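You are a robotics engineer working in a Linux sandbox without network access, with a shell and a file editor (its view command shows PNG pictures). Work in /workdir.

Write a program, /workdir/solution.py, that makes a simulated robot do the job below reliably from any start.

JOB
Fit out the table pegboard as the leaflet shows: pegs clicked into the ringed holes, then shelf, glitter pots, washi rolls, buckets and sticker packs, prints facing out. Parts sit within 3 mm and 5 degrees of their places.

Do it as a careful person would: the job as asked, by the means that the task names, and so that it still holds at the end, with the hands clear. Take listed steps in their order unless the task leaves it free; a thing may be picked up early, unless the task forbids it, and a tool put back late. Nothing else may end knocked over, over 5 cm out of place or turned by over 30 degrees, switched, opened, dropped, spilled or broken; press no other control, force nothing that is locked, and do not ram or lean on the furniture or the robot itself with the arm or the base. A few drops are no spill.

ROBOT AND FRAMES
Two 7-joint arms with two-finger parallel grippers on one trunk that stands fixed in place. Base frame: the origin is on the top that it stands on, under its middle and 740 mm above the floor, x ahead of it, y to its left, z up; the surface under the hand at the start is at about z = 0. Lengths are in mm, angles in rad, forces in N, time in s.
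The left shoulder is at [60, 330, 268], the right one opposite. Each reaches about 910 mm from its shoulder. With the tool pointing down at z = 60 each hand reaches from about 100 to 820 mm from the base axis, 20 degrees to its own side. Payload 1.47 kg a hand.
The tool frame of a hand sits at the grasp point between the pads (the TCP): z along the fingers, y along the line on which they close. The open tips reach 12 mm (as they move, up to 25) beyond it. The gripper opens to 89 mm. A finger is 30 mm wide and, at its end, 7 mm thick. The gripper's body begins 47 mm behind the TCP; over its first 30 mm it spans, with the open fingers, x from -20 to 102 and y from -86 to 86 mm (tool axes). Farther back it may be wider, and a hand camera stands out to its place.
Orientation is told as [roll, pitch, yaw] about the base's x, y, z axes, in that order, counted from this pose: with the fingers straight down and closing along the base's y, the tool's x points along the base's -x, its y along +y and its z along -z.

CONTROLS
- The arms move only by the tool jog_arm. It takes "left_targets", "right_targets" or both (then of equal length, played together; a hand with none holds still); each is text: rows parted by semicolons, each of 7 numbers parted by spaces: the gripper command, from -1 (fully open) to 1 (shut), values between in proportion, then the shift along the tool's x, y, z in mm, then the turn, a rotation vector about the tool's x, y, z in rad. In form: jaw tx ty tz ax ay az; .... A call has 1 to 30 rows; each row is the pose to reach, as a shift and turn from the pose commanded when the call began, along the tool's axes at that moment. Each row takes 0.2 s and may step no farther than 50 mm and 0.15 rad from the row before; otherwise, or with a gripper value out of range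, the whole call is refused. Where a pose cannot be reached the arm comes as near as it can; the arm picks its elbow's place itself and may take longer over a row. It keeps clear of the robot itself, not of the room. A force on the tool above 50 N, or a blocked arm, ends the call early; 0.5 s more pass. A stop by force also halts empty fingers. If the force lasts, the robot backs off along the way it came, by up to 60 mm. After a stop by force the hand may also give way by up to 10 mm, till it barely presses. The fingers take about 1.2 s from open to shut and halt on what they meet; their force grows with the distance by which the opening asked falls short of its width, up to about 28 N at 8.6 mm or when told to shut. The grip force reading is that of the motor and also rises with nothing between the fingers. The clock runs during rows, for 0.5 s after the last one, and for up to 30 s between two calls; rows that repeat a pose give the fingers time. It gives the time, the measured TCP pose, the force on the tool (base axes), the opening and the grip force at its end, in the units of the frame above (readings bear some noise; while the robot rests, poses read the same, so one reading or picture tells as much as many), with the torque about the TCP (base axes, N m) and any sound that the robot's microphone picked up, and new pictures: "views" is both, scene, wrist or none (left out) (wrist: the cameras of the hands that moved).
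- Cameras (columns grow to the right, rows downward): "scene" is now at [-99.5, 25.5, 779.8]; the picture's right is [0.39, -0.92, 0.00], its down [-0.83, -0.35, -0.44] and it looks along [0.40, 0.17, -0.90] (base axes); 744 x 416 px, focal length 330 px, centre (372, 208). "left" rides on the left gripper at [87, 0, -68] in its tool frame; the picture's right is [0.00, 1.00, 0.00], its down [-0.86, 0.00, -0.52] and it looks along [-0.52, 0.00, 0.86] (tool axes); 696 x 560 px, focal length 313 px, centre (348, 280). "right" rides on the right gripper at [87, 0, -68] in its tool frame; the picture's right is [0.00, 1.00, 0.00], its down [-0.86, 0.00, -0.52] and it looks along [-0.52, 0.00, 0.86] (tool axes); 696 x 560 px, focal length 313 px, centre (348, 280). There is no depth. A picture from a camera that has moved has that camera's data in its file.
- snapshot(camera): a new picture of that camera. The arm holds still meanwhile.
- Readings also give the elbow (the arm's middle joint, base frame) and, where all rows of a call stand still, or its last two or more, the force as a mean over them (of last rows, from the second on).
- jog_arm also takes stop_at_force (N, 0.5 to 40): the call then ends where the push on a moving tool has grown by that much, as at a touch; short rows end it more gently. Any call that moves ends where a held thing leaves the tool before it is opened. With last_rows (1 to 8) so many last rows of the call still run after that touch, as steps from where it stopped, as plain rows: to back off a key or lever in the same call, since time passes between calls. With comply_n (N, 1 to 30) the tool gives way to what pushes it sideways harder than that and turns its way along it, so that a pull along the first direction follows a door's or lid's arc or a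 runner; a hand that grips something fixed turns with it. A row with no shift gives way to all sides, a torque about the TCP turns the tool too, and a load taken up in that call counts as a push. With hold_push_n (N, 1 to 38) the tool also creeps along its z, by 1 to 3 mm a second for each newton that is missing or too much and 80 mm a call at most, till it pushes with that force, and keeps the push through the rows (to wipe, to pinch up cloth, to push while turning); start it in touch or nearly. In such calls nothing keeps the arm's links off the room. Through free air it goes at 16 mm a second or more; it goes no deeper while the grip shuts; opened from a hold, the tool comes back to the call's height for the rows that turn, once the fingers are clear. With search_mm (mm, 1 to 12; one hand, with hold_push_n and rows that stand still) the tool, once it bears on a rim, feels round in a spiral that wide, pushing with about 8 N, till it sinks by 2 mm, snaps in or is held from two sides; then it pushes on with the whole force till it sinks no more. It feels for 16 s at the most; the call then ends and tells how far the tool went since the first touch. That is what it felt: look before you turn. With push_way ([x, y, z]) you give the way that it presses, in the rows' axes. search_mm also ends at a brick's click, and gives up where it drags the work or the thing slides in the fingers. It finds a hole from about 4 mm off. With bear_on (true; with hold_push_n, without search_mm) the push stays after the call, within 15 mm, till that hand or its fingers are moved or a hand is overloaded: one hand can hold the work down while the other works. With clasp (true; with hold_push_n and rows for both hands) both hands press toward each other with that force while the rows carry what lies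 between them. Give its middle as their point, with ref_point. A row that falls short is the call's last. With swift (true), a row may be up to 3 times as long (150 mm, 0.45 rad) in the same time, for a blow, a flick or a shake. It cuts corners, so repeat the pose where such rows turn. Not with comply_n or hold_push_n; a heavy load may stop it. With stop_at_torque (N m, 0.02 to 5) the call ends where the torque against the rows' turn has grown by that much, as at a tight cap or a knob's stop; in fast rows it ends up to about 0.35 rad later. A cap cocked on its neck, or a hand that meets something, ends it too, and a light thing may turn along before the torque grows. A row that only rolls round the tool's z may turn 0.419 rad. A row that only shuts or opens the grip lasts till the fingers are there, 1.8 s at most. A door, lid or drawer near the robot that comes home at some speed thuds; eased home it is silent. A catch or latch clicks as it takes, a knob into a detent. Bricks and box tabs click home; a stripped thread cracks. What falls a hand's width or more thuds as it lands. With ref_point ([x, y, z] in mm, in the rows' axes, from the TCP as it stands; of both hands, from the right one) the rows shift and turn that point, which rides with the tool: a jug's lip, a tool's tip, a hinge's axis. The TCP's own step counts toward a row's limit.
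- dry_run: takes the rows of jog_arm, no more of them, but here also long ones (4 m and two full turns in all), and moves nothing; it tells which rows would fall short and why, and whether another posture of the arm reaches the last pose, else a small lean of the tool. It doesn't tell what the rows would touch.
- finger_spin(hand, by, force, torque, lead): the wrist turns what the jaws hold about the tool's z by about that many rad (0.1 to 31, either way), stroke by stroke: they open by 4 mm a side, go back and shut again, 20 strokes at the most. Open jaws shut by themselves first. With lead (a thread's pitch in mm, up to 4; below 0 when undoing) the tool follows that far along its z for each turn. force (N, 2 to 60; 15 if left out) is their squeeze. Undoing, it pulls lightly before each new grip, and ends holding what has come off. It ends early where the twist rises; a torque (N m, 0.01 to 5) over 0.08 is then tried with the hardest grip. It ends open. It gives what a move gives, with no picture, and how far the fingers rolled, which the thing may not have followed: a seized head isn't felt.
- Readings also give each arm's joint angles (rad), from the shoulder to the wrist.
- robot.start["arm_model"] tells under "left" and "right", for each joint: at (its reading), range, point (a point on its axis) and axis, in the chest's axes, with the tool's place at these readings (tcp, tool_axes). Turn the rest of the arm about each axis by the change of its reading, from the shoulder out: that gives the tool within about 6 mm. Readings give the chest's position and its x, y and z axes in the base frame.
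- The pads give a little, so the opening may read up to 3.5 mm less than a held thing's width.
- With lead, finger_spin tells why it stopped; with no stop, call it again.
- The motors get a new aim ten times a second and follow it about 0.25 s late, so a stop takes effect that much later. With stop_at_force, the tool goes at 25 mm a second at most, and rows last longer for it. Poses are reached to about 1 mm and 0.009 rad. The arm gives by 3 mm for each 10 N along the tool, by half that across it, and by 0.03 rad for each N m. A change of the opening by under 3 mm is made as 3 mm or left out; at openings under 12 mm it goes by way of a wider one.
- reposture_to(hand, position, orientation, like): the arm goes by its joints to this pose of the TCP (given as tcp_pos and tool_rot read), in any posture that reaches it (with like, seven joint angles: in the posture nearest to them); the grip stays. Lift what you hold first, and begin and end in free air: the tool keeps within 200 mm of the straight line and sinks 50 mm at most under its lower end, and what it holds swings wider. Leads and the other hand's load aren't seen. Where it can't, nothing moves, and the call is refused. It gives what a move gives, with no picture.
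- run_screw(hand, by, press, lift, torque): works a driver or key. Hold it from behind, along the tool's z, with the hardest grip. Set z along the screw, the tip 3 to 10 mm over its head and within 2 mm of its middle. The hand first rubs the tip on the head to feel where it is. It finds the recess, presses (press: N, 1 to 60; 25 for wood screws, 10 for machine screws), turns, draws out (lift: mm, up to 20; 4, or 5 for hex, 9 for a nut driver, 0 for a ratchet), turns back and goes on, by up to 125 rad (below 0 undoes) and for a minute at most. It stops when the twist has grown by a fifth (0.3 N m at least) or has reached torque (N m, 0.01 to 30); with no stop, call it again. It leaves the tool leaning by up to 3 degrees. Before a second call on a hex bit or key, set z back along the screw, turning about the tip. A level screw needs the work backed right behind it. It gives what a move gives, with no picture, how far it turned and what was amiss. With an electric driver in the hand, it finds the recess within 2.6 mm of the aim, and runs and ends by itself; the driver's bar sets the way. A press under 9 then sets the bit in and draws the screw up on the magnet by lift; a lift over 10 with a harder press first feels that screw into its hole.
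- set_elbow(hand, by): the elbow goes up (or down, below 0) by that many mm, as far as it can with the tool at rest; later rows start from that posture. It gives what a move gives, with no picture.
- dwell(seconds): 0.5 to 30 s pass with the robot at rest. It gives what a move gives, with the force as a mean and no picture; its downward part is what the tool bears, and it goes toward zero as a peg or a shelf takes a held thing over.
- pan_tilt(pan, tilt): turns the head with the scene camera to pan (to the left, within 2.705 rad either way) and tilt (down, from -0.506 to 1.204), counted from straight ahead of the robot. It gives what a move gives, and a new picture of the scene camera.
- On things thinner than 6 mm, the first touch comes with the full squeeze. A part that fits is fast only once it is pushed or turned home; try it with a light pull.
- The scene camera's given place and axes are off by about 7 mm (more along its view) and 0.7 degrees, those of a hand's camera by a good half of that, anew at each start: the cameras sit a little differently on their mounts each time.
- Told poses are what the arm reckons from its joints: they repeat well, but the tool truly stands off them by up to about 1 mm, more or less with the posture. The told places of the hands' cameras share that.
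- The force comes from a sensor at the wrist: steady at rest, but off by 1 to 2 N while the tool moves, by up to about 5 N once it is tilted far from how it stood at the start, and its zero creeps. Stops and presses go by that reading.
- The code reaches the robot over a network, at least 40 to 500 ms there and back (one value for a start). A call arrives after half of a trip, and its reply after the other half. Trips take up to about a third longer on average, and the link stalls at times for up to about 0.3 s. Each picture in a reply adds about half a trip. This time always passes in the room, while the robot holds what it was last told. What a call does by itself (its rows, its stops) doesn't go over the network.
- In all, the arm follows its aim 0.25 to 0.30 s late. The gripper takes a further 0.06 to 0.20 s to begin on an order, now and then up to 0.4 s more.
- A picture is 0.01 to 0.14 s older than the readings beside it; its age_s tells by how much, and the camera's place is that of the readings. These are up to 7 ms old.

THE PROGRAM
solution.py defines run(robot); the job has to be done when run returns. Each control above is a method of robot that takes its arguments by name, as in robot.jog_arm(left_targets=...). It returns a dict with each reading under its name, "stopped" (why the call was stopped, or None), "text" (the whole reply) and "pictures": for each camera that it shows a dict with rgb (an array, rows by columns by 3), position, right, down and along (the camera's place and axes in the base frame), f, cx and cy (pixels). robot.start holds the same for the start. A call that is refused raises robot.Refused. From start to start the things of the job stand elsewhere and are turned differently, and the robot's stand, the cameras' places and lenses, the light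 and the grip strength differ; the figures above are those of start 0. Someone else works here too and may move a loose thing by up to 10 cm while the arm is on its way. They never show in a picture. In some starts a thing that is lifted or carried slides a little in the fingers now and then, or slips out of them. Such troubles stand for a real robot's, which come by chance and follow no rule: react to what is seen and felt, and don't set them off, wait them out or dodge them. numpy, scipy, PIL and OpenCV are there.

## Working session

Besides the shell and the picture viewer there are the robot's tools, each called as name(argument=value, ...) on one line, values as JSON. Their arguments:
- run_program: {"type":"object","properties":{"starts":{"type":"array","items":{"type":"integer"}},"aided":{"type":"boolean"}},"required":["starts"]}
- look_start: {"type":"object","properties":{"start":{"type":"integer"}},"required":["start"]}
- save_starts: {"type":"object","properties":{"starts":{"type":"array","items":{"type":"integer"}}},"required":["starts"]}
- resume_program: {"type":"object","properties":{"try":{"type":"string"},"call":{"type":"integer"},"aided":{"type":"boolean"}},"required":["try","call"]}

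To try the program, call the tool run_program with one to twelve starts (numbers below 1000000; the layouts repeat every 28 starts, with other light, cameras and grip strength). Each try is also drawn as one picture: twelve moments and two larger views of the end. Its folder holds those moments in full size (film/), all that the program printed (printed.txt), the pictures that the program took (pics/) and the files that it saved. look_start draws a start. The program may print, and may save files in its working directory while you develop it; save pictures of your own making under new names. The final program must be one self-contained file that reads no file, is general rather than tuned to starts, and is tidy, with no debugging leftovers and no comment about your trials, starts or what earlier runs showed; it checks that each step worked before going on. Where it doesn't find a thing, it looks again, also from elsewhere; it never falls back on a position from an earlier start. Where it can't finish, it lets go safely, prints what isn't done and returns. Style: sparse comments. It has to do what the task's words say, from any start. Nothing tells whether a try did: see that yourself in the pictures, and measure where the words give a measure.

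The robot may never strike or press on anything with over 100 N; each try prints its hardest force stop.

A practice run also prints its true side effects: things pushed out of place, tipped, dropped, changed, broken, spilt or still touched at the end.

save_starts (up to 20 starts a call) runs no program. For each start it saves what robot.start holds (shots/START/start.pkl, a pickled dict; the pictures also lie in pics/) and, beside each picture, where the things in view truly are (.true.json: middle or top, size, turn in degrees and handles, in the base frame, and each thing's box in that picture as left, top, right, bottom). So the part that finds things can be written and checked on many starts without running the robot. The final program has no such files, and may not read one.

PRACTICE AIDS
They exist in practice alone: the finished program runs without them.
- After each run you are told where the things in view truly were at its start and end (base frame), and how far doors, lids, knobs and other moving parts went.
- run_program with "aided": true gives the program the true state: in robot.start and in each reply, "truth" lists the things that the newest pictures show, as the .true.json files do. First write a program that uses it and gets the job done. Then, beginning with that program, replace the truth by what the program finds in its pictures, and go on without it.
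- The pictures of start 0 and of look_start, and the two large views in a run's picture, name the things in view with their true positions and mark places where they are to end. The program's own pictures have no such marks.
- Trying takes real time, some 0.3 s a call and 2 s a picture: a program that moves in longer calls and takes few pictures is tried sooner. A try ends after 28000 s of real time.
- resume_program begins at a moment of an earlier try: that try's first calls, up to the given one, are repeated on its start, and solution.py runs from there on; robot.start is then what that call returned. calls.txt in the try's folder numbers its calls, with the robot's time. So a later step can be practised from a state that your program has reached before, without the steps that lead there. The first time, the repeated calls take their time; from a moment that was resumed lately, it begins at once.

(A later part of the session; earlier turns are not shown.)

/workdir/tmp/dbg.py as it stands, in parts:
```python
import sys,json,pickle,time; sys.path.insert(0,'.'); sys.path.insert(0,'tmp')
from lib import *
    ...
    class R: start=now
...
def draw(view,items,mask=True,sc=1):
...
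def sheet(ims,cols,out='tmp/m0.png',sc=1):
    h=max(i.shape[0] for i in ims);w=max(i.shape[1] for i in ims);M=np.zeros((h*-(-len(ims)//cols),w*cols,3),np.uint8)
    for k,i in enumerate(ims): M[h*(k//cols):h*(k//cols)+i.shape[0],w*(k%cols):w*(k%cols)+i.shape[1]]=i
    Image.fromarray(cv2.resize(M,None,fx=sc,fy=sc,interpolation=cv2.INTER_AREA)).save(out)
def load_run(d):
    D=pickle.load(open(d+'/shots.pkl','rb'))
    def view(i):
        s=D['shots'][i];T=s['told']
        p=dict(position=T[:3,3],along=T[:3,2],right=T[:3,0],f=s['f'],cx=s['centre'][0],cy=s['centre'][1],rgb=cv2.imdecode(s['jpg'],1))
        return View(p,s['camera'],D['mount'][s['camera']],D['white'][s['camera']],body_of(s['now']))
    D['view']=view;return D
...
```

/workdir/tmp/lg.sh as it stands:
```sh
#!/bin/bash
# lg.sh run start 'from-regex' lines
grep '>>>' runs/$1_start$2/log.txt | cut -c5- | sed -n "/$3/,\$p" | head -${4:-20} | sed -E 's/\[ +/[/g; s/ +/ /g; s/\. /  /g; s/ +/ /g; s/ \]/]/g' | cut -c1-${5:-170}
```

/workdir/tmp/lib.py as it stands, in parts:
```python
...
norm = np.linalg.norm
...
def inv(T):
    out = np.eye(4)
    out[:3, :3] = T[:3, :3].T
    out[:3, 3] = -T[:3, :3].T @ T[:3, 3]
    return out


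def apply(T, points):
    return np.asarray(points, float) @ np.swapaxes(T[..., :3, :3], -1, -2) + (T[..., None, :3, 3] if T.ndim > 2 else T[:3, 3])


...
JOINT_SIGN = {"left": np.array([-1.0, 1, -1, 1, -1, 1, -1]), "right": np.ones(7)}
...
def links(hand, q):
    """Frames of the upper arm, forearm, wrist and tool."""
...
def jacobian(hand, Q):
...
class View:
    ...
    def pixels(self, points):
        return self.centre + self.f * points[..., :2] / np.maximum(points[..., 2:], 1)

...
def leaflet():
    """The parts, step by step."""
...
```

View /workdir/tmp/m0.png

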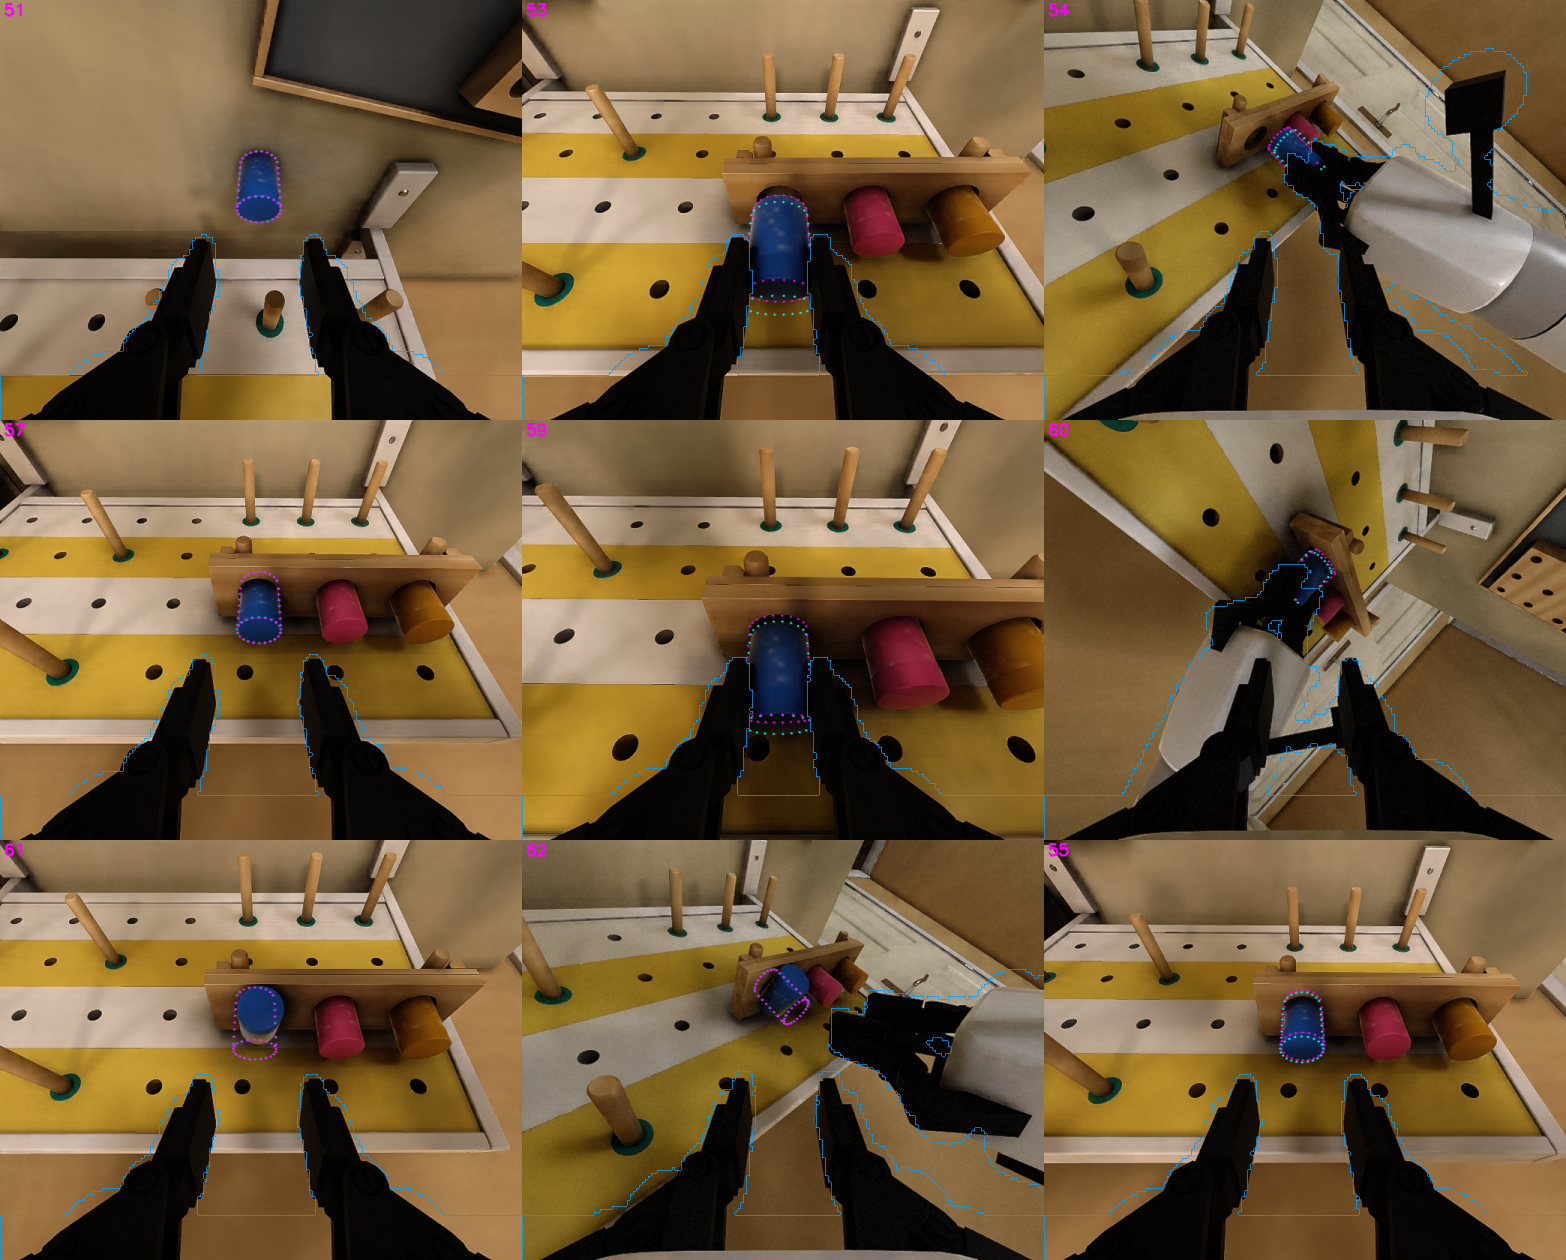

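```bash
cd /workdir && grep -E '^#(394|396|402) ' runs/024_start68/log.txt | sed -E 's/([0-9]\.[0-9]{3})[0-9]+/\1/g'; ls runs/024_start68; sed -n 392,402p runs/024_start68/calls.txt | cut -c1-400; grep -h 'reposture_to' runs/024_start*/log.txt | wc -l;  grep -h '^!!' runs/024_start*/log.txt | cut -c1-120
```

```text
#394 reposture_to {'hand': 'left', 'position': [335.528, -81.168, 239.383], 'orientation': [-0.615, -0.514, -0.449], 'like': [-1.540, -0.126, 2.098, 2.168, -1.930, -0.700, -0.923]} t=899.4 [] l:[335.2, -81.4, 239.5] F[0.1, 0.3, -1.0] w30.0 q[-1.433, -0.15, 1.979, 2.176, -1.899, -0.723, -0.944]
#396 reposture_to {'hand': 'left', 'position': [473.397, -82.982, 361.906], 'orientation': [-0.652, -0.945, -0.072], 'like': [-1.546, 0.110, 2.148, 2.141, -1.554, -0.153, -1.361]} t=902.5 [] l:[475.6, -84.7, 374.3] F[2.0, -1.5, 9.0] w30.0 q[-1.401, 0.145, 2.023, 2.112, -1.632, -0.124, -1.302]
#402 reposture_to {'hand': 'left', 'position': [595.674, 162.433, 504.543], 'orientation': [-0.296, -0.899, 0.365], 'like': [-1.575, 0.479, 2.254, 1.883, -1.097, 0.931, -1.934]} t=915.3 ['stops so far: 3, the hardest at 51 N'] l:[595.1, 162.1, 504.6] F[-0.2, 0.5, -0.1] w30.0 q[-1.522, 0.511, 2.234, 1.881, -1.141, 0.967, -1.913]
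calls.txt
film
film.png
log.txt
pics
printed.txt
shots.pkl
solution.py
392 894.4 s jog_arm
393 898.1 s jog_arm
394 899.4 s reposture_to
395 901.6 s jog_arm
396 902.5 s reposture_to
397 904.1 s jog_arm
398 905.0 s dwell
399 907.0 s jog_arm
400 909.2 s dwell
401 913.9 s jog_arm
402 915.3 s reposture_to
494
!! reposture_to was refused: it found no way there; nothing moved {'hand': 'left', 'position': [468.6999993511374, -81.0
!! reposture_to was refused: it found no way there; nothing moved {'hand': 'left', 'position': [468.6999993511374, -81.0
!! reposture_to was refused: it found no way there; nothing moved {'hand': 'left', 'position': [468.6999993511374, -81.0
!! reposture_to was refused: it found no way there; nothing moved {'hand': 'right', 'position': [388.21258680948387, 205
!! reposture_to was refused: it found no way there; nothing moved {'hand': 'right', 'position': [460.9811725487632, -270
!! reposture_to was refused: it found no way there; nothing moved {'hand': 'left', 'position': [424.53030641962414, -14.
!! reposture_to was refused: it found no way there; nothing moved {'hand': 'left', 'position': [426.47880475388695, -109
!! reposture_to was refused: it found no way there; nothing moved {'hand': 'left', 'position': [-144.43692916344997, 358
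!! reposture_to was refused: it found no way there; nothing moved {'hand': 'left', 'position': [424.67780345515513, 231.
!! reposture_to was refused: it found no way there; nothing moved {'hand': 'left', 'position': [114.4722754542133, 323.5
```

```bash
cd /workdir && cat tmp/sv.py tmp/pl.py tmp/mock.py tmp/hand.py | head -150; python3 - <<'E'
import sys; sys.path.insert(0,'tmp')
from dbg import *
D=load_run('runs/024_start68')
s=D['shots'][52]; print(s['now']['right_tcp_pos'],s['now']['right_joint angles'],s['now']['head pan, tilt'])
for q in ([-1.401, 0.134, 2.019, 2.126, -1.625, -0.127, -1.309],[-1.401, 0.145, 2.023, 2.112, -1.632, -0.124, -1.302],[-1.382, 0.166, 2.002, 2.187, -1.646, -0.101, -1.299],[-1.632, 0.161, 2.281, 2.243, -2.368, -0.152, -0.456]):
    F=links('left',q); print(F[:,:3,3].round().tolist(), F[3][:3,:3].round(2).tolist(), apply(F[3],[92,0,-78]).round())
E
```

```text
from dbg import *
from lay import layout
def mk(D):
    class R: start=dict(D['shots'][-1]['now'])
    rig=Rig(R); eyes=Eyes.__new__(Eyes); eyes.rig=rig; eyes.mount=D['mount']; eyes.white=D['white']; eyes.told=D['told']; eyes.put_board(D['board']); return rig,eyes
def world(n):
    st=pickle.load(open(f'shots/{n}/start.pkl','rb'))
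    class R: start=st
    rig=Rig(R); eyes=Eyes(rig); B=pickle.load(open('tmp/boards.pkl','rb'))[n]
    eyes.put_board(shift((576 if B[0,3]>551 else 526,B[1,3],100))); S=Stock(rig,eyes); L=layout(n)
    for h in HANDS: rig.now={**rig.now,h+'_joint angles':list(PARK[h])}
    pegs=[t for t in L if 'peg' in t['name']]; B=shift((*pegs[4]['centre'][:2],6))@turn(Z*(pegs[4]['yaw']-90)*DEG)
    pk=[t for t in L if 'pack' in t['name']]; c=np.mean([t['centre'] for t in pk],0); K=shift((c[0],c[1],6))@turn(Z*(pk[0]['yaw']+90)*DEG)
    S.note(S.peg_tray,B@shift((-60,-45,-6))); S.note(S.rack_tray,K@shift((-100,0,-6)))
    for t in L:
        k,c,T=kind_of(t)
        if k is not PEG: S.note([p for p in S.of(k) if p.colour==c][0],T)
    return rig,eyes,S
from sv import *
kinds=sys.argv[1].split(',')
for n in map(int,sys.argv[2:]):
    rig,eyes,S=world(n); P=Planner(rig,S); o=f'{n} x{eyes.board[0,3]:.0f} yc{eyes.board[1,3]:.0f}:'
    for p in S.parts:
        if p.pose is None: continue
        if kinds==['all'] or any(k in p.name for k in kinds):
            t0=time.time(); pl=P.fetching(p)
            how='-' if not pl else '' if P.placing(pl.hand,p,pl.grasp) else 'S' if pl.cost>10 and not P.onward(p,p.pose,P.placers(p)) else 'H'
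            o+=f' {p.name.replace(" ","")[:7]} '+(f'{how}{pl.hand[0]}{pl.cost:.1f}g{[g is pl.grasp for g in p.kind.grasps].index(True)}' if pl else 'NONE')+f'({time.time()-t0:.0f}s)'
        p.socket=None; S.note(p,S.goal(p))
    print(o,flush=True)
import sys,os,pickle,time; sys.path.insert(0,'tmp'); sys.path.insert(0,'.')
n=int(sys.argv[1]); kinds=sys.argv[2].split(',')
import sv
rig0,eyes0,S0=sv.world(n); st=pickle.load(open(f'shots/{n}/start.pkl','rb'))
os.chdir('tmp/mock'); exec(open('../../solution.py').read())
class Robot:
    class Refused(Exception): pass
    def __init__(s):
        s.q={h:np.array(st[h+'_joint angles']) for h in HANDS}; s.w=dict.fromkeys(HANDS,89.); s.t=0; s.start={**st,**s.read()}
        s.cam={h:eyes0.told[h] for h in HANDS}; s.start['pictures']={**st['pictures'],**{h:s.pic(h) for h in HANDS}}
    def read(s,text=''):
        r=dict(time=s.t,stopped=None,text=text)
        for h in HANDS:
            T=links(h,s.q[h])[3]; r.update({h+'_tcp_pos':T[:3,3].round(1).tolist(),h+'_tool_rot':Rotation.from_matrix(T[:3,:3]@LEVEL_TOOL).as_euler('xyz').tolist(),h+'_joint angles':s.q[h].round(3).tolist(),h+'_opening':s.w[h],h+'_contact_force':[0,0,0]})
        return r
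    def pic(s,h):
        T=links(h,s.q[h])[3]@s.cam[h]; return {**st['pictures'][h],'position':T[:3,3],'right':T[:3,0],'along':T[:3,2]}
    def jog_arm(s,**a):
        for h in HANDS:
            if h+'_targets' in a:
                rows=np.array([r.split() for r in a[h+'_targets'].split(';')],float); T=links(h,s.q[h])[3]
                assert len(rows)<=30; d=np.diff(np.vstack([0*rows[:1],rows]),axis=0); assert norm(d[:,1:4],axis=1).max()<50
                s.q[h]=follow(h,s.q[h][None],line([T]+[T@nudge(r[1:]) for r in rows],15,.05))[0][0,-1]; s.w[h]=(1-rows[-1,0])*44.5; s.t+=.2*len(rows)+.7
        return s.read('heard: snap' if 'hold_push_n' in a and np.random.rand()<.6 else '')
    def reposture_to(s,hand,position,orientation,like): s.q[hand]=np.array(like); s.t+=3; return s.read()
    def dwell(s,seconds): s.t+=seconds; return s.read()
    def snapshot(s,camera): return dict(pictures={camera:s.pic(camera)},text='')
def survey(S):
    S.eyes.put_board(eyes0.board)
    for t,u in zip([*S.trays,*S.parts],[*S0.trays,*S0.parts]): S.note(t,u.pose)
    for p in S.parts:
        if p.pose is None or not any(k in p.name for k in kinds): p.socket=None; p.hung=p.done=True; S.note(p,S.goal(p) if p.kind is PEG else None)
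Stock.survey=survey
def keepstate(cls,name,result):
    f=getattr(cls,name)
    def g(self,*a):
        j=JOBS[0]; s=state(j); f(self,*a); restore(j,s); return result(self,*a)
    setattr(cls,name,g)
keepstate(Stock,'confirm',lambda *a:True); keepstate(Stock,'review',lambda *a:None); keepstate(Job,'measure',lambda *a:None)
def chk(j,p,v): p.done=p.mends>0; return True
keepstate(Job,'check',chk)
Job.grips=lambda *a:True; Eyes.sight=lambda *a,**k:None
_seat=Job.seat
_feel=Job.feel
def feel(j,h,path,*a): return _feel(j,h,path,*a) or (j.hold is None and j.rig.asked[h]==0)
Job.feel=feel
dump=lambda *a,**k:None
def _sk(S,t): raise KeyboardInterrupt
Stock.seek=_sk
Stock.find=lambda *a:False
Job.inspect=(lambda f:lambda j:([setattr(p,'done',False) or setattr(p,'needs',[j.stock.peg_tray]) for p in j.stock.parts if p.pose is None],f(j)))(Job.inspect)
run(Robot())
from dbg import *
# hand.py cols x0 x1 y0 y1 scale run:view ...
cols,x0,x1,y0,y1,sc=map(int,sys.argv[1:7]); K={t.name:t.kind for t in leaflet()}; ims=[]; R={}
for a in sys.argv[7:]:
    run,i=a.split(':'); i=int(i)
    if run not in R: R[run]=load_run('runs/'+run)
    D=R[run]; v=D['view'](i); v.rgb=(255*(v.rgb/255)**.55).astype(np.uint8)
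    items=[(K[m['name']],m['pose'],(0,255,255)) for m in D['shots'][i].get('marks',[]) if 'pose' in m]
    im=draw(v,items,mask=False,sc=sc)[y0*sc:y1*sc,x0*sc:x1*sc].copy(); cv2.putText(im,a.split('start')[1],(2,16),0,.6,(255,0,255),2); ims.append(im)
sheet(ims,cols)
[170.5, -732.7, 459.7] [-1.485, -0.157, 0.159, 1.546, 0.026, 1.703, 2.171] [0.131, 1.037]
[[60.0, 330.0, 268.0], [109.0, 338.0, 561.0], [378.0, 132.0, 467.0], [474.0, -84.0, 363.0]] [[-0.58, 0.55, 0.6], [0.04, 0.75, -0.65], [-0.81, -0.36, -0.46]] [374. -29. 324.]
[[60.0, 330.0, 268.0], [110.0, 341.0, 561.0], [378.0, 133.0, 473.0], [475.0, -85.0, 374.0]] [[-0.57, 0.56, 0.6], [0.03, 0.75, -0.66], [-0.82, -0.36, -0.44]] [376. -31. 333.]
[[60.0, 330.0, 268.0], [112.0, 347.0, 561.0], [372.0, 139.0, 450.0], [464.0, -74.0, 337.0]] [[-0.62, 0.53, 0.58], [0.06, 0.77, -0.64], [-0.79, -0.36, -0.5]] [362. -19. 304.]
[[60.0, 330.0, 268.0], [99.0, 346.0, 563.0], [352.0, 133.0, 445.0], [412.0, -41.0, 263.0]] [[-0.73, 0.46, 0.5], [0.07, 0.78, -0.62], [-0.68, -0.42, -0.6]] [305.  13. 248.]
```

```bash
cd /workdir && cat > tmp/osc.py <<'E'
import re,glob,sys,numpy as np
np.set_printoptions(suppress=True,precision=2,linewidth=170)
for f in sorted(sum([glob.glob(f'runs/{r}_start*/log.txt') for r in sys.argv[2:]],[])):
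    prev=None
    for l in open(f):
        m=re.match(r"#(\d+) (\w+) (.*) t=([\d.]+) (\[.*?\]) ([lr]):(\[.*?\]) F(\[.*?\]) w([\d.]+) q(\[.*?\])",l)
        if not m: continue
        n,c,a,t,notes,h,p,F,w,q=m.groups(); F=np.array(eval(F)); 
        if np.linalg.norm(F)>float(sys.argv[1]) and 'stop_at' not in a and 'hold_push' not in a and not (prev and ('hold_push' in prev or 'stop_at' in prev)):
            print(f[5:17],n,c[:4],a[-6:] if c[0]=='j' else '',h,p,F,w,q,notes[:40] if 'stopped' in notes else '')
        prev=a
E
python3 tmp/osc.py 4.5 022 023 024 | cut -c1-190 | head -70
```

```text
022_start0/l 184 jog_ ': 20} l [486.8, 195.5, 238.1] [-4.8  0.7  1.3] 11.5 [0.576, 0.044, 0.278, 2.663, -1.881, 1.557, -2.232] 
023_start30/ 331 jog_ ': 23} l [381.9, 247.4, 228.2] [-1.7  3.6 -2.5] 33.6 [-0.754, 0.258, 0.426, 2.168, 0.771, 1.838, -1.138] 
023_start30/ 332 repo  l [381.5, 247.0, 229.5] [-1.7  3.3 -2.6] 33.6 [-1.019, 0.304, 0.71, 2.178, 0.733, 1.787, -1.089] 
023_start30/ 333 jog_ s': 6} l [352.0, 180.8, 243.8] [-1.4  3.5 -2.8] 33.6 [-0.929, 0.34, 0.756, 2.262, 0.848, 1.826, -0.953] 
024_start63/ 158 jog_ ': 27} l [420.4, 88.6, 236.8] [ 1.7  3.9 -3.3] 12.0 [0.796, 0.356, 0.412, 2.576, -1.855, 2.033, 0.29] 
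024_start63/ 170 jog_ s': 4} l [439.5, 87.5, 236.3] [ 1.7  3.8 -3.3] 12.0 [0.778, 0.361, 0.377, 2.546, -1.899, 1.993, 0.298] 
024_start63/ 174 jog_ ': 25} l [432.6, 93.4, 228.2] [ 1.7  3.7 -2.1] 12.0 [0.628, -0.164, 0.386, 2.777, -2.018, 1.227, 2.449] 
024_start63/ 187 jog_ ': 15} l [420.0, 87.8, 239.4] [ 0.9  3.7 -2.8] 12.0 [0.709, 0.087, 0.497, 2.519, -1.581, 1.613, 1.025] 
024_start63/ 188 repo  l [419.9, 88.3, 239.9] [ 0.9  3.7 -2.8] 12.0 [-0.171, 0.415, 1.431, 2.529, -1.751, 1.951, 0.995] 
024_start63/ 203 jog_ s': 6} l [407.4, 58.0, 237.7] [ 1.1  3.6 -2.7] 27.6 [0.084, 0.522, 1.274, 2.402, -1.712, 2.089, 1.004] 
024_start63/ 204 jog_ s': 1} l [407.4, 57.9, 237.6] [ 1.   3.6 -2.6] 27.6 [0.086, 0.522, 1.272, 2.402, -1.712, 2.089, 1.004] 
024_start63/ 302 jog_ s': 9} l [403.4, -10.1, 272.0] [ 1.7  3.6 -2.7] 14.8 [-0.407, 0.281, 1.71, 2.545, -1.946, 1.628, 0.892] 
024_start63/ 313 jog_ s': 6} l [394.1, -10.5, 253.4] [ 1.9  3.7 -2. ] 34.4 [-0.197, 0.295, 1.532, 2.546, -1.927, 1.679, 0.934] 
024_start63/ 322 jog_ s': 1} l [394.3, -10.6, 253.3] [ 2.   3.6 -2.1] 43.1 [-0.195, 0.295, 1.529, 2.545, -1.927, 1.679, 0.934] 
024_start68/ 396 repo  l [475.6, -84.7, 374.3] [ 2.  -1.5  9. ] 30.0 [-1.401, 0.145, 2.023, 2.112, -1.632, -0.124, -1.302] 
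024_start68/ 397 jog_ s': 2} l [463.9, -74.3, 337.5] [13.5 -7.3 38.2] 30.0 [-1.382, 0.166, 2.002, 2.187, -1.646, -0.101, -1.299] ['stops so far: 1', 'stopped in row 2 (l
024_start68/ 399 jog_ ': 15} l [411.7, -41.3, 263.2] [  1.7  -0.6 -16. ] 30.0 [-1.632, 0.161, 2.281, 2.243, -2.368, -0.152, -0.456] ['stops so far: 3, the hardest at 51 N',
```

```bash
cd /workdir && cat > tmp/osc2.py <<'E'
import re,glob,sys,numpy as np
sys.path.insert(0,'tmp'); from lib import *
np.set_printoptions(suppress=True,precision=2,linewidth=170)
rows=[];allq=[]
for f in sorted(sum([glob.glob(f'runs/{r}_start*/log.txt') for r in sys.argv[1:]],[])):
    for l in open(f):
        m=re.match(r"#(\d+) (\w+) (.*) t=([\d.]+) (\[.*?\]) ([lr]):(\[.*?\]) F(\[.*?\]) w([\d.]+) q(\[.*?\])",l)
        if not m: continue
        n,c,a,t,notes,h,p,F,w,q=m.groups(); q=np.array(eval(q)); hand={'l':'left','r':'right'}[h]
        allq.append((f[5:17],n,h,q*JOINT_SIGN[hand],eval(F),w))
        if c=='reposture_to':
            a=eval(a); rows.append((norm(np.array(a['position'])-eval(p)),f[5:17],n,h,q*JOINT_SIGN[hand],eval(F),w))
rows.sort(key=lambda r:-r[0])
print(len(rows),np.percentile([r[0] for r in rows],[50,90,99]))
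for r in rows[:14]: print(round(r[0],1),*r[1:])
ref=np.array([-1.401, 0.134, 2.019, 2.126, -1.625, -0.127, -1.309])*JOINT_SIGN['left']
allq.sort(key=lambda r:min(norm((r[3]-ref*s)[[1,2,3,4,5]]) for s in (1,np.array([-1,1,-1,1,-1,1,-1]))))
for r in allq[:30]: print(*r)
E
python3 tmp/osc2.py 022 023 024
```

```text
1070 [0.49 0.76 1.07]
12.7 024_start68/ 396 l [ 1.4   0.14 -2.02  2.11  1.63 -0.12  1.3 ] [2.0, -1.5, 9.0] 30.0
2.1 024_start75/ 121 l [-0.5  -0.84  1.7   2.61  1.76 -0.1  -1.51] [-0.3, -0.3, -1.9] 12.0
1.3 024_start68/ 781 l [ 0.82  0.37 -1.02  2.5  -1.14  1.06  0.34] [-0.2, 0.3, -2.5] 43.2
1.2 024_start60/ 857 l [ 0.49  0.5  -1.69  2.08  1.86  0.81  0.56] [-1.2, 1.7, 2.1] 69.5
1.2 024_start69/ 523 l [ 0.97 -0.5  -0.71  2.53 -0.98  1.01  2.25] [-0.6, -0.6, -0.4] 55.6
1.1 023_start38/ 171 l [-0.7  -0.62  1.47  2.44  1.6  -0.08 -1.74] [-1.7, 0.5, -0.1] 12.0
1.1 023_start30/ 294 l [ 1.45 -0.49 -2.29  1.57  1.51  0.64  2.5 ] [1.3, 2.2, -2.6] 12.0
1.1 022_start2/l 425 r [-1.52 -0.2   0.18  2.46 -2.   -0.15 -0.38] [0.0, 0.2, -0.5] 55.7
1.1 024_start69/ 532 l [ 0.37 -0.31 -0.73  2.45 -0.32  0.96  0.82] [-0.6, 0.4, -0.7] 69.7
1.1 024_start75/ 533 r [ 1.05 -0.15 -0.07  1.79 -0.38  0.12 -2.43] [-0.4, -0.4, -0.8] 69.6
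1.1 023_start38/ 219 l [-0.42 -0.64  1.07  2.55  2.46 -0.2  -1.26] [-2.0, -0.6, -0.1] 27.5
1.1 023_start44/ 234 l [ 0.89 -0.46 -1.44  2.53  1.84  0.21 -0.64] [0.7, 0.4, 1.6] 12.0
1.1 024_start69/ 578 r [ 0.43 -0.26 -0.03  2.06 -0.06  0.8   2.14] [0.2, -0.1, -0.6] 55.6
1.1 024_start75/ 381 r [-1.25 -0.15 -0.04  1.55 -0.01  1.7  -0.04] [-1.3, 0.2, -0.1] 69.6
024_start68/ 395 l [ 1.4   0.13 -2.02  2.13  1.62 -0.13  1.31] [0.2, 1.0, 0.2] 30.0
024_start68/ 396 l [ 1.4   0.14 -2.02  2.11  1.63 -0.12  1.3 ] [2.0, -1.5, 9.0] 30.0
024_start68/ 397 l [ 1.38  0.17 -2.    2.19  1.65 -0.1   1.3 ] [13.5, -7.3, 38.2] 30.0
024_start56/ 198 l [ 2.29  0.36 -1.64  2.39  1.75 -0.29 -2.11] [0.5, 1.2, 0.7] 27.6
024_start68/ 169 l [ 2.29  0.4  -1.64  2.41  1.8  -0.28 -2.12] [0.2, 0.8, 0.7] 27.6
023_start46/ 407 r [-1.14  0.24  1.66  2.4  -1.98 -0.3  -0.86] [0.3, 0.7, -1.1] 69.7
024_start75/ 720 l [-2.12  0.34  1.72  1.8  -1.52 -0.52  1.81] [-1.2, 1.9, -0.2] 55.5
023_start30/ 53 l [ 1.72  0.28 -1.51  2.39  1.56 -0.36  0.72] [0.4, 1.4, -1.9] 88.8
024_start68/ 155 l [ 2.28  0.52 -1.62  2.49  1.51 -0.01 -1.66] [0.0, 0.3, 0.4] 12.0
023_start30/ 54 l [ 1.78  0.43 -1.6   2.48  1.33 -0.23  1.03] [0.8, 1.5, -1.7] 88.8
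024_start68/ 884 r [-1.04  0.73  1.84  2.43 -1.63  0.05  0.12] [-1.3, 0.4, -0.9] 70.0
024_start68/ 394 l [ 1.43 -0.15 -1.98  2.18  1.9  -0.72  0.94] [0.1, 0.3, -1.0] 30.0
024_start68/ 1523 r [-1.13  0.56  1.49  2.37 -1.73 -0.09 -2.21] [-1.8, 0.2, -1.1] 16.0
024_start68/ 393 l [ 1.68 -0.11 -2.24  2.16  1.95 -0.69  0.92] [0.1, 0.8, -1.4] 30.0
024_start68/ 1525 r [-1.17  0.67  1.64  2.41 -1.56  0.15 -2.33] [-1.6, 0.3, -1.2] 16.0
024_start75/ 1009 r [-0.68  0.24  1.86  2.09 -1.67  0.62  0.36] [-1.2, -1.3, -0.7] 70.5
024_start56/ 199 l [ 2.27  0.72 -1.7   2.49  1.52  0.02 -1.71] [0.2, 0.7, 0.5] 27.6
024_start68/ 1500 r [-1.36  0.37  1.87  2.49 -1.02  0.04 -2.57] [-1.6, 0.1, -1.1] 16.0
024_start68/ 1524 r [-1.15  0.68  1.54  2.39 -1.69  0.01 -2.31] [-1.5, 0.0, -1.1] 16.0
024_start68/ 390 l [ 2.25 -0.43 -2.21  2.29  2.06 -0.35  0.9 ] [-0.2, 0.3, 0.8] 30.0
024_start68/ 389 l [ 2.25 -0.43 -2.21  2.29  2.06 -0.35  0.9 ] [-0.3, 0.4, 0.2] 42.4
024_start68/ 1501 r [-1.19  0.63  1.77  2.43 -1.4   0.29 -2.34] [-1.5, 0.6, -1.3] 16.0
024_start68/ 399 l [ 1.63  0.16 -2.28  2.24  2.37 -0.15  0.46] [1.7, -0.6, -16.0] 30.0
023_start39/ 523 r [-0.61  0.44  1.46  1.9  -2.02  0.03  0.05] [0.2, -0.5, -0.1] 69.8
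023_start30/ 47 l [ 0.92  0.22 -1.33  2.41  1.36 -0.08  1.14] [0.3, 1.7, -1.6] 88.8
024_start75/ 718 l [-1.46  0.01  1.95  1.97 -0.85 -0.14  1.56] [-1.2, 2.5, 0.8] 55.5
024_start68/ 886 r [-1.09  0.76  1.69  2.46 -1.78 -0.15  0.17] [-1.6, 0.1, -0.7] 70.0
024_start68/ 388 l [ 2.23 -0.43 -2.19  2.29  2.08 -0.37  0.88] [-0.1, 0.4, 0.4] 42.4
024_start68/ 1526 r [-1.18  0.67  1.74  2.43 -1.45  0.28 -2.33] [-1.5, 0.1, -1.3] 16.0
024_start68/ 1527 r [-1.19  0.65  1.77  2.44 -1.43  0.31 -2.31] [-1.6, 0.1, -1.1] 16.0
```

```bash
cd /workdir && cat >> tmp/osc2.py <<'E'
print('---')
def nim(q):
    J=jacobian('right',np.array([q]))[0][0]; return np.linalg.svd(J)[1][-1]
for r in rows[:14]: print(round(r[0],1),round(nim(r[4]),3),r[4])
N=np.array([nim(r[3]) for r in allq]); print(np.percentile(N,[.1,1,5,10,25,50]))
for i in np.argsort(N)[:32]: print(round(N[i],3),*allq[i])
E
python3 tmp/osc2.py 022 023 024 | sed -n '/---/,$p'
```

```text
---
12.7 0.016 [ 1.4   0.14 -2.02  2.11  1.63 -0.12  1.3 ]
2.1 0.032 [-0.5  -0.84  1.7   2.61  1.76 -0.1  -1.51]
1.3 0.116 [ 0.82  0.37 -1.02  2.5  -1.14  1.06  0.34]
1.2 0.099 [ 0.49  0.5  -1.69  2.08  1.86  0.81  0.56]
1.2 0.152 [ 0.97 -0.5  -0.71  2.53 -0.98  1.01  2.25]
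1.1 0.021 [-0.7  -0.62  1.47  2.44  1.6  -0.08 -1.74]
1.1 0.119 [ 1.45 -0.49 -2.29  1.57  1.51  0.64  2.5 ]
1.1 0.018 [-1.52 -0.2   0.18  2.46 -2.   -0.15 -0.38]
1.1 0.139 [ 0.37 -0.31 -0.73  2.45 -0.32  0.96  0.82]
1.1 0.08 [ 1.05 -0.15 -0.07  1.79 -0.38  0.12 -2.43]
1.1 0.09 [-0.42 -0.64  1.07  2.55  2.46 -0.2  -1.26]
1.1 0.067 [ 0.89 -0.46 -1.44  2.53  1.84  0.21 -0.64]
1.1 0.182 [ 0.43 -0.26 -0.03  2.06 -0.06  0.8   2.14]
1.1 0.138 [-1.25 -0.15 -0.04  1.55 -0.01  1.7  -0.04]
[0.01 0.04 0.07 0.08 0.11 0.14]
0.004 024_start63/ 529 r [ 1.82 -0.27 -0.84  2.64  1.6  -0.2   0.95] [-0.2, 0.2, -0.1] 42.8
0.004 023_start38/ 202 l [-1.28  0.01  1.7   2.42  2.45 -0.29 -1.2 ] [-1.4, -0.4, -0.1] 12.0
0.005 024_start63/ 530 r [ 1.75 -0.25 -0.77  2.64  1.65 -0.17  0.92] [-0.3, 0.0, 0.8] 42.8
0.007 024_start60/ 780 l [ 0.12 -0.06 -1.22  2.31 -1.47 -0.18 -0.94] [-1.2, 1.9, 1.7] 43.2
0.007 023_start37/ 244 l [ 0.76 -0.41 -0.5   2.27 -1.57 -0.16  2.19] [0.0, 0.4, -0.1] 27.6
0.009 023_start38/ 201 l [-1.33  0.04  1.8   2.47  2.2  -0.31 -0.92] [-1.4, 0.2, -0.2] 12.0
0.01 024_start68/ 554 l [ 1.23 -0.26 -0.77  2.65  1.42 -0.14 -1.15] [-0.2, 0.5, 0.3] 42.4
0.01 024_start68/ 553 l [ 1.23 -0.27 -0.77  2.65  1.42 -0.14 -1.15] [-0.1, 0.7, 0.6] 42.4
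0.012 023_start38/ 185 l [-1.24 -0.05  1.76  2.31  2.7  -0.42 -1.32] [-1.6, -0.4, 0.0] 27.5
0.012 024_start75/ 721 l [-2.3   0.02  1.67  1.77 -1.34 -0.82  1.92] [-1.1, 2.0, 0.3] 55.5
0.012 024_start75/ 133 l [-0.86  0.06  1.79  2.48  2.33 -0.41 -0.56] [-0.4, 0.2, -0.1] 27.6
0.012 024_start75/ 132 l [-0.89 -0.06  1.7   2.41  2.74 -0.36 -1.02] [-0.2, 0.2, 0.2] 27.6
0.013 024_start75/ 718 l [-1.46  0.01  1.95  1.97 -0.85 -0.14  1.56] [-1.2, 2.5, 0.8] 55.5
0.013 024_start63/ 649 l [-0.2   0.08 -0.92  2.33 -1.19 -0.17 -1.52] [1.4, 1.5, 0.1] 43.1
0.014 024_start63/ 650 l [-0.17  0.09 -0.94  2.33 -1.19 -0.17 -1.51] [1.6, 1.0, 0.4] 43.1
0.015 023_start38/ 203 l [-1.06 -0.07  1.44  2.42  2.56 -0.26 -1.41] [-1.0, -0.3, -0.3] 12.0
0.015 024_start68/ 395 l [ 1.4   0.13 -2.02  2.13  1.62 -0.13  1.31] [0.2, 1.0, 0.2] 30.0
0.015 023_start37/ 243 l [ 0.62 -0.36 -0.39  2.21 -1.75 -0.22  2.41] [-0.5, 0.0, 0.3] 27.6
0.016 024_start68/ 396 l [ 1.4   0.14 -2.02  2.11  1.63 -0.12  1.3 ] [2.0, -1.5, 9.0] 30.0
0.017 022_start2/l 424 r [-1.3  -0.21 -0.04  2.51 -1.82 -0.11 -0.59] [-0.2, -0.2, -0.1] 55.7
0.017 023_start43/ 151 l [ 1.75  0.54 -0.96  2.4   1.43 -0.22 -0.83] [-0.1, 0.5, 0.1] 27.8
0.018 022_start2/l 425 r [-1.52 -0.2   0.18  2.46 -2.   -0.15 -0.38] [0.0, 0.2, -0.5] 55.7
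0.018 024_start75/ 9 r [ 0.69  0.08  0.16  2.2  -0.28 -0.17 -1.32] [0.0, -0.2, 0.1] 88.8
0.019 023_start33/ 272 l [-0.84 -0.07  1.65  2.68 -0.66  1.75  0.06] [0.3, 0.0, 0.1] 42.2
0.02 024_start68/ 397 l [ 1.38  0.17 -2.    2.19  1.65 -0.1   1.3 ] [13.5, -7.3, 38.2] 30.0
0.02 024_start63/ 35 l [-0.54 -0.33  0.18  2.18  1.53 -0.11  0.58] [2.1, 3.0, -0.7] 88.7
0.02 023_start30/ 46 l [ 0.87  0.15 -1.28  2.46  1.14 -0.14  1.32] [0.0, 1.7, -1.3] 88.8
0.02 024_start75/ 866 r [ 1.03  0.11  0.2   2.33  0.82 -0.23  1.81] [-1.2, -0.5, -0.7] 69.6
0.021 023_start38/ 171 l [-0.7  -0.62  1.47  2.44  1.6  -0.08 -1.74] [-1.7, 0.5, -0.1] 12.0
0.021 023_start38/ 39 l [ 1.12 -0.08 -1.46  2.02  0.78  1.56  2.52] [-1.0, 1.2, -1.7] 88.8
0.021 024_start75/ 865 r [ 0.8   0.14  0.47  2.29  1.05 -0.27  1.58] [-0.7, -0.2, -0.7] 69.6
0.021 023_start37/ 257 l [ 0.78 -0.64 -0.55  2.65 -1.77 -0.15  1.09] [-0.5, 0.5, 0.1] 12.0
```

```bash
cd /workdir
tmp/lg.sh 024 56 'pick teal bucket' 42 200; echo; tmp/lg.sh 024 63 'pick black roll' 20 200; python3 - <<'E'
import sys; sys.path.insert(0,'tmp')
from dbg import *
for r in (63,75,56):
    D=load_run(f'runs/024_start{r}')
    for t in D['shots'][-1]['truth']:
        if 'roll' in t['name'] or 'bucket' in t['name']: print(r,t)
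E
```

```text
pick teal bucket t1288 #613 left cost 4.1 g9
 confirm v93l,94l True L0.67 moved [0.7 0.3 0] est-true [-1 -0.4 0.1] yaw 39 tilt 0
 place t1339 #644 cost 1.5
 measure v95l,96r L0.52 slide [2.5 0.2 -0.2 -0.2 -1.3 -0] arm [0.8 0.4 0.6] w 49.3 est-true [-0.8 -0.1 1.9] yaw 90 tilt 1
 check teal bucket v97l,98r True L0.66 done False off [-2.1 -2.1 -0.5 -1 -1.4 2.5] est-true [-1.5 -1.2 0.4] yaw 91 tilt 1
mend teal bucket t1373 #666 left cost 0.9 g9
 check teal bucket v99l,100r True L0.66 done True off [-0.3 -1 -1.6 -0.7 -2.1 0.7] est-true [0.2 -0.1 -0.6] yaw 91 tilt 1
pick red bucket t1392 #675 left cost 2.1 g3
 confirm v101l,102l True L0.67 moved [1.4 2.9 0] est-true [0.5 -0.3 -0.2] yaw 90 tilt 0
 place t1418 #690 cost 0.6
 measure v103l,104r L0.52 slide [-2 0.5 -1.3 0.3 -1.1 0.1] arm [0 0 0.] w 50.4 est-true [-2 -0.4 -0.8] yaw 85 tilt 1
 check red bucket v105l,106r True L0.51 done False off [11.9 -2.7 0.8 -1.3 0 3.2] est-true [-2.7 -2.8 1.9] yaw 76 tilt 1
mend red bucket t1446 #708 left cost 2.0 g2
 check red bucket v107l,108r True L0.57 done False off [13.9 -0.8 -0.4 0 -1.6 -0.1] est-true [-0.7 -1 0.6] yaw 76 tilt 1
 measure v109l,110r L0.39 slide [1.8 -0 0.5 0 -1.5 0] arm [0 0 0.] w 49.3 est-true [-2.3 -0 -0.5] yaw 75 tilt 2
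 check red bucket v111l,112r True L0.61 done False off [4.7 -0.8 0 -1.9 1.8 -2.1] est-true [-1 0.1 1] yaw 73 tilt 2
mend red bucket t1499 #739 left cost 0.5 g2
 check red bucket v113l,114r True L0.65 done False off [5.4 -0.2 -0.1 -2.3 1.3 -6.7] est-true [-0.3 0.7 0.9] yaw 73 tilt 2
 measure v115l,116r L0.45 slide [0.7 0.4 1.6 -0.1 -3.1 0.1] arm [0 0 0.] w 48.6 est-true [-1.5 0.3 -0.6] yaw 68 tilt 4
 check red bucket v117l,118r True L0.61 done False off [4.7 -0.8 -0.2 -1.7 0.6 -2.5] est-true [-0 0.1 0.8] yaw 73 tilt 2
mend red bucket t1545 #769 left cost 0.5 g2
 check red bucket v119l,120r True L0.64 done False off [4.7 -0.6 -0.2 -2.3 0.1 -5.7] est-true [-0.1 0.3 0.7] yaw 73 tilt 2
 measure v121l,122r L0.44 slide [1 -0.3 1.1 -0.1 -2.5 0.2] arm [0 0 0.] w 48.6 est-true [-2.7 -0.1 -0.7] yaw 68 tilt 4
 check red bucket v123l,124r True L0.60 done False off [3.9 -0.6 0.4 -3 0.8 -1.7] est-true [-0.8 -0.7 0.3] yaw 73 tilt 3
mend red bucket t1592 #799 left cost 0.5 g2
 check red bucket v125l,126r True L0.63 done False off [3.9 -0.4 -0.3 -3.7 0.9 -4.3] est-true [-0.8 -0.5 -0.3] yaw 73 tilt 3
 measure v127l,128r L0.46 slide [-0.2 0 2.5 -0.1 -2 0.1] arm [0 0 0.] w 49.3 est-true [1.3 -0.1 -0.4] yaw 71 tilt 4
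 check red bucket v129l,130r True L0.61 done True off [1.1 -0.4 -0.6 -1.8 1.2 -2.3] est-true [-0.7 0.5 0.3] yaw 75 tilt 2
pick star pack t1638 #829 right cost 2.9 g4
 confirm v131r,132r True L0.68 moved [-2.6 -0.7 0.7] est-true [-2.4 -2.1 -0.3] yaw -90 tilt 7
 place t1678 #848 cost 1.7
 measure v133r,134l L0.88 slide [-1.9 0.6 -0.6 0.2 -1 0.8] arm [-0.9 -0.3 -0.5] w 3.8 est-true [-0 -0.1 -0.1] yaw -90 tilt 13
 check star pack v135r,136l True L0.85 done True off [-1 -1 -0.2 -1.3 -0.8 -1.2] est-true [-1.1 -0.1 0.2] yaw -89 tilt 1
pick dot pack t1712 #866 right cost 2.5 g4
 confirm v137r,138r True L0.77 moved [-0.2 1.5 -3.1] est-true [-0.8 0.5 0.3] yaw -91 tilt 7
 place t1740 #881 cost 1.4
 measure v139r,140l L0.76 slide [0.5 0.6 1.5 -0.2 0.8 0.5] arm [-0.6 0.3 -0.8] w 3.8 est-true [0.2 -0.6 -0.5] yaw -90 tilt 12
 check dot pack v141r,142l True L0.80 done True off [-1.5 0.4 0.6 -0.5 0 0.9] est-true [-1.6 0.3 0.2] yaw -90 tilt 1
inspect t1772 #902
 check shelf v143l,144l True L0.61 done True off [-0.5 0.2 -1 0.1 -0.4 -0.6] est-true [-0.7 0.1 0.4] yaw -91 tilt 1
 check gold pot v143l,144l True L0.61 done True off [0.1 -0.5 -0.3 0.7 -1.9 0] est-true [-0.1 0.5 -0.3] yaw 93 tilt 1
 check pink pot v143l,144l True L0.63 done True off [0.3 -0.1 -0.2 0.2 -2 0] est-true [0.5 -0.1 -0.3] yaw -125 tilt 1

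pick black roll t1077 #457 right cost 7.1 g2
 confirm v65r,66r True L0.72 moved [1.8 -0.7 -0] est-true [2.2 -0 -0.5] yaw 157 tilt 0
 place t1124 #476 cost 2.4
 measure v67r,68l L0.67 slide [-0.8 -0.5 0.5 -0.1 -2 -0] arm [0 0 0.] w 43.1 est-true [1.7 0.3 -0.3] yaw -90 tilt 90
 check black roll v69r,70l True L0.77 done True off [-1.4 1.6 -0.5 -0 -1.9 -0.3] est-true [-0.2 0.3 -0.5] yaw -90 tilt 90
pick pink roll t1178 #499 right cost 11.7 g4
 confirm v71r,72r True L0.93 moved [1.1 -1.1 0] est-true [1.4 0.1 -0.2] yaw 146 tilt 0
 place t1237 #528 cost 2.7
 measure v73r,74l L0.71 slide [1.7 -0.5 0.7 -0 -1.2 -0] arm [0 0 0.] w 42.8 est-true [1.5 0.4 -0.3] yaw 89 tilt 90
 check pink roll v75r,76l True L0.74 done True off [0.8 -0.5 -0.5 0 -0.9 0.3] est-true [0.9 -0.9 -0.6] yaw -80 tilt 90
pick teal roll t1289 #551 right cost 7.0 g1
 confirm v77r,78r True L0.92 moved [2.9 -2.6 -0] est-true [2.2 -2 -0.5] yaw -69 tilt 0
 place t1348 #574 cost 1.8
 measure v79r,80l L0.60 slide [-1.4 0.2 1.2 -0.1 -0.2 0] arm [0.6 0.4 0.7] w 43.5 est-true [0.4 -1 -0.1] yaw 91 tilt 90
 check teal roll v81r,82l True L0.71 done True off [-1.1 0.2 -0.6 -0 -0.6 -0.3] est-true [1 -1.1 -0.6] yaw 91 tilt 90
pick teal bucket t1419 #605 right cost 8.9 g33
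 confirm v83r,84r True L0.68 moved [1.1 -1.3 -0] est-true [1.4 -0.9 -0.1] yaw 123 tilt 0
 place t1473 #626 cost 4.1
 measure v85r,86l L0.60 slide [0.1 -0.3 0.3 -0.3 0.5 -0] arm [0 0 0.] w 50.0 est-true [0.4 -1.1 0.9] yaw 89 tilt 0
 check teal bucket v87r,88l True L0.68 done True off [0.4 -0.6 0 -0.4 -0.9 -1.6] est-true [0.8 -1 -0.1] yaw 89 tilt 1
63 {'name': 'black dotted washi roll', 'centre': [492.0, 91.0, 91.0], 'size': [44.0, 44.0, 15.0], 'yaw': -90.0, 'tilt': 90, 'foot_top_z': [63.0, 119.0]}
63 {'name': 'pink dotted washi roll', 'centre': [493.0, 20.0, 91.0], 'size': [44.0, 44.0, 15.0], 'yaw': -80.0, 'tilt': 90, 'foot_top_z': [68.0, 113.0]}
63 {'name': 'teal dotted washi roll', 'centre': [491.0, -49.0, 91.0], 'size': [44.0, 44.0, 15.0], 'yaw': 91.0, 'tilt': 90, 'foot_top_z': [63.0, 119.0]}
63 {'name': 'teal mini bucket', 'centre': [481.0, -190.0, 131.0], 'size': [59.0, 51.0, 96.0], 'yaw': 89.0, 'tilt': 1, 'foot_top_z': [83.0, 179.0]}
63 {'name': 'red mini bucket', 'centre': [481.0, -329.0, 131.0], 'size': [59.0, 51.0, 96.0], 'yaw': 89.0, 'tilt': 1, 'foot_top_z': [82.0, 179.0]}
75 {'name': 'black dotted washi roll', 'centre': [493.0, 590.0, 90.0], 'size': [44.0, 44.0, 15.0], 'yaw': 86.0, 'tilt': 91, 'foot_top_z': [64.0, 116.0]}
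75 {'name': 'pink dotted washi roll', 'centre': [494.0, 519.0, 90.0], 'size': [44.0, 44.0, 15.0], 'yaw': 91.0, 'tilt': 91, 'foot_top_z': [59.0, 122.0]}
75 {'name': 'teal dotted washi roll', 'centre': [492.0, 451.0, 91.0], 'size': [44.0, 44.0, 15.0], 'yaw': 94.0, 'tilt': 89, 'foot_top_z': [66.0, 116.0]}
75 {'name': 'teal mini bucket', 'centre': [479.0, 310.0, 130.0], 'size': [59.0, 51.0, 96.0], 'yaw': 89.0, 'tilt': 0, 'foot_top_z': [82.0, 178.0]}
75 {'name': 'red mini bucket', 'centre': [482.0, 169.0, 131.0], 'size': [59.0, 51.0, 96.0], 'yaw': -95.0, 'tilt': 1, 'foot_top_z': [82.0, 180.0]}
56 {'name': 'black dotted washi roll', 'centre': [542.0, 340.0, 90.0], 'size': [44.0, 44.0, 15.0], 'yaw': -91.0, 'tilt': 91, 'foot_top_z': [61.0, 119.0]}
56 {'name': 'pink dotted washi roll', 'centre': [543.0, 269.0, 90.0], 'size': [44.0, 44.0, 15.0], 'yaw': 90.0, 'tilt': 90, 'foot_top_z': [59.0, 121.0]}
56 {'name': 'teal dotted washi roll', 'centre': [543.0, 200.0, 90.0], 'size': [44.0, 44.0, 15.0], 'yaw': 90.0, 'tilt': 91, 'foot_top_z': [62.0, 118.0]}
56 {'name': 'teal mini bucket', 'centre': [530.0, 59.0, 130.0], 'size': [59.0, 51.0, 96.0], 'yaw': 91.0, 'tilt': 1, 'foot_top_z': [81.0, 178.0]}
56 {'name': 'red mini bucket', 'centre': [532.0, -81.0, 130.0], 'size': [59.0, 51.0, 96.0], 'yaw': 75.0, 'tilt': 2, 'foot_top_z': [81.0, 179.0]}
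```

```bash
cd /workdir && cat > tmp/zoom.py <<'E'
from dbg import *
# zoom.py cols half scale run:view[n] ...   crops round the marked thing
cols,half,sc=int(sys.argv[1]),int(sys.argv[2]),int(sys.argv[3]); K={t.name:t.kind for t in leaflet()}; ims=[]; R={}
for a in sys.argv[4:]:
    run,i=a.split(':'); plain=i.endswith('n'); i=int(i.rstrip('n')); run=run if '_' in run else os.environ.get('RUN','024')+'_start'+run
    if run not in R: R[run]=load_run('runs/'+run)
    D=R[run]; v=D['view'](i); v.rgb=(255*(v.rgb/255)**.7).astype(np.uint8)
    m=[m for m in D['shots'][i].get('marks',[]) if m.get('pose') is not None][0]; v.pose=m['poses'][m['views'].index(i)]
    c=v.pixels(apply(inv(v.pose),m['pose'][:3,3])).astype(int)
    im=np.pad(draw(v,[] if plain else [(K[m['name']],m['pose'],(0,255,255))],mask=False,sc=sc),((half*sc,)*2,(half*sc,)*2,(0,0)))
    c=np.clip(c,0,v.size); im=im[c[1]*sc:(c[1]+2*half)*sc,c[0]*sc:(c[0]+2*half)*sc].copy(); cv2.putText(im,a[-8:],(2,16),0,.6,(255,0,255),2); ims.append(im)
sheet(ims,cols)
E
sed -i 's/^import sys,json/import os,sys,json/' tmp/dbg.py; python3 tmp/zoom.py 4 100 2 56:101 56:102 56:103 56:104 56:105 56:106 56:129 56:130 56:93 56:95 56:97 56:98
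```

```text
(no output)
```

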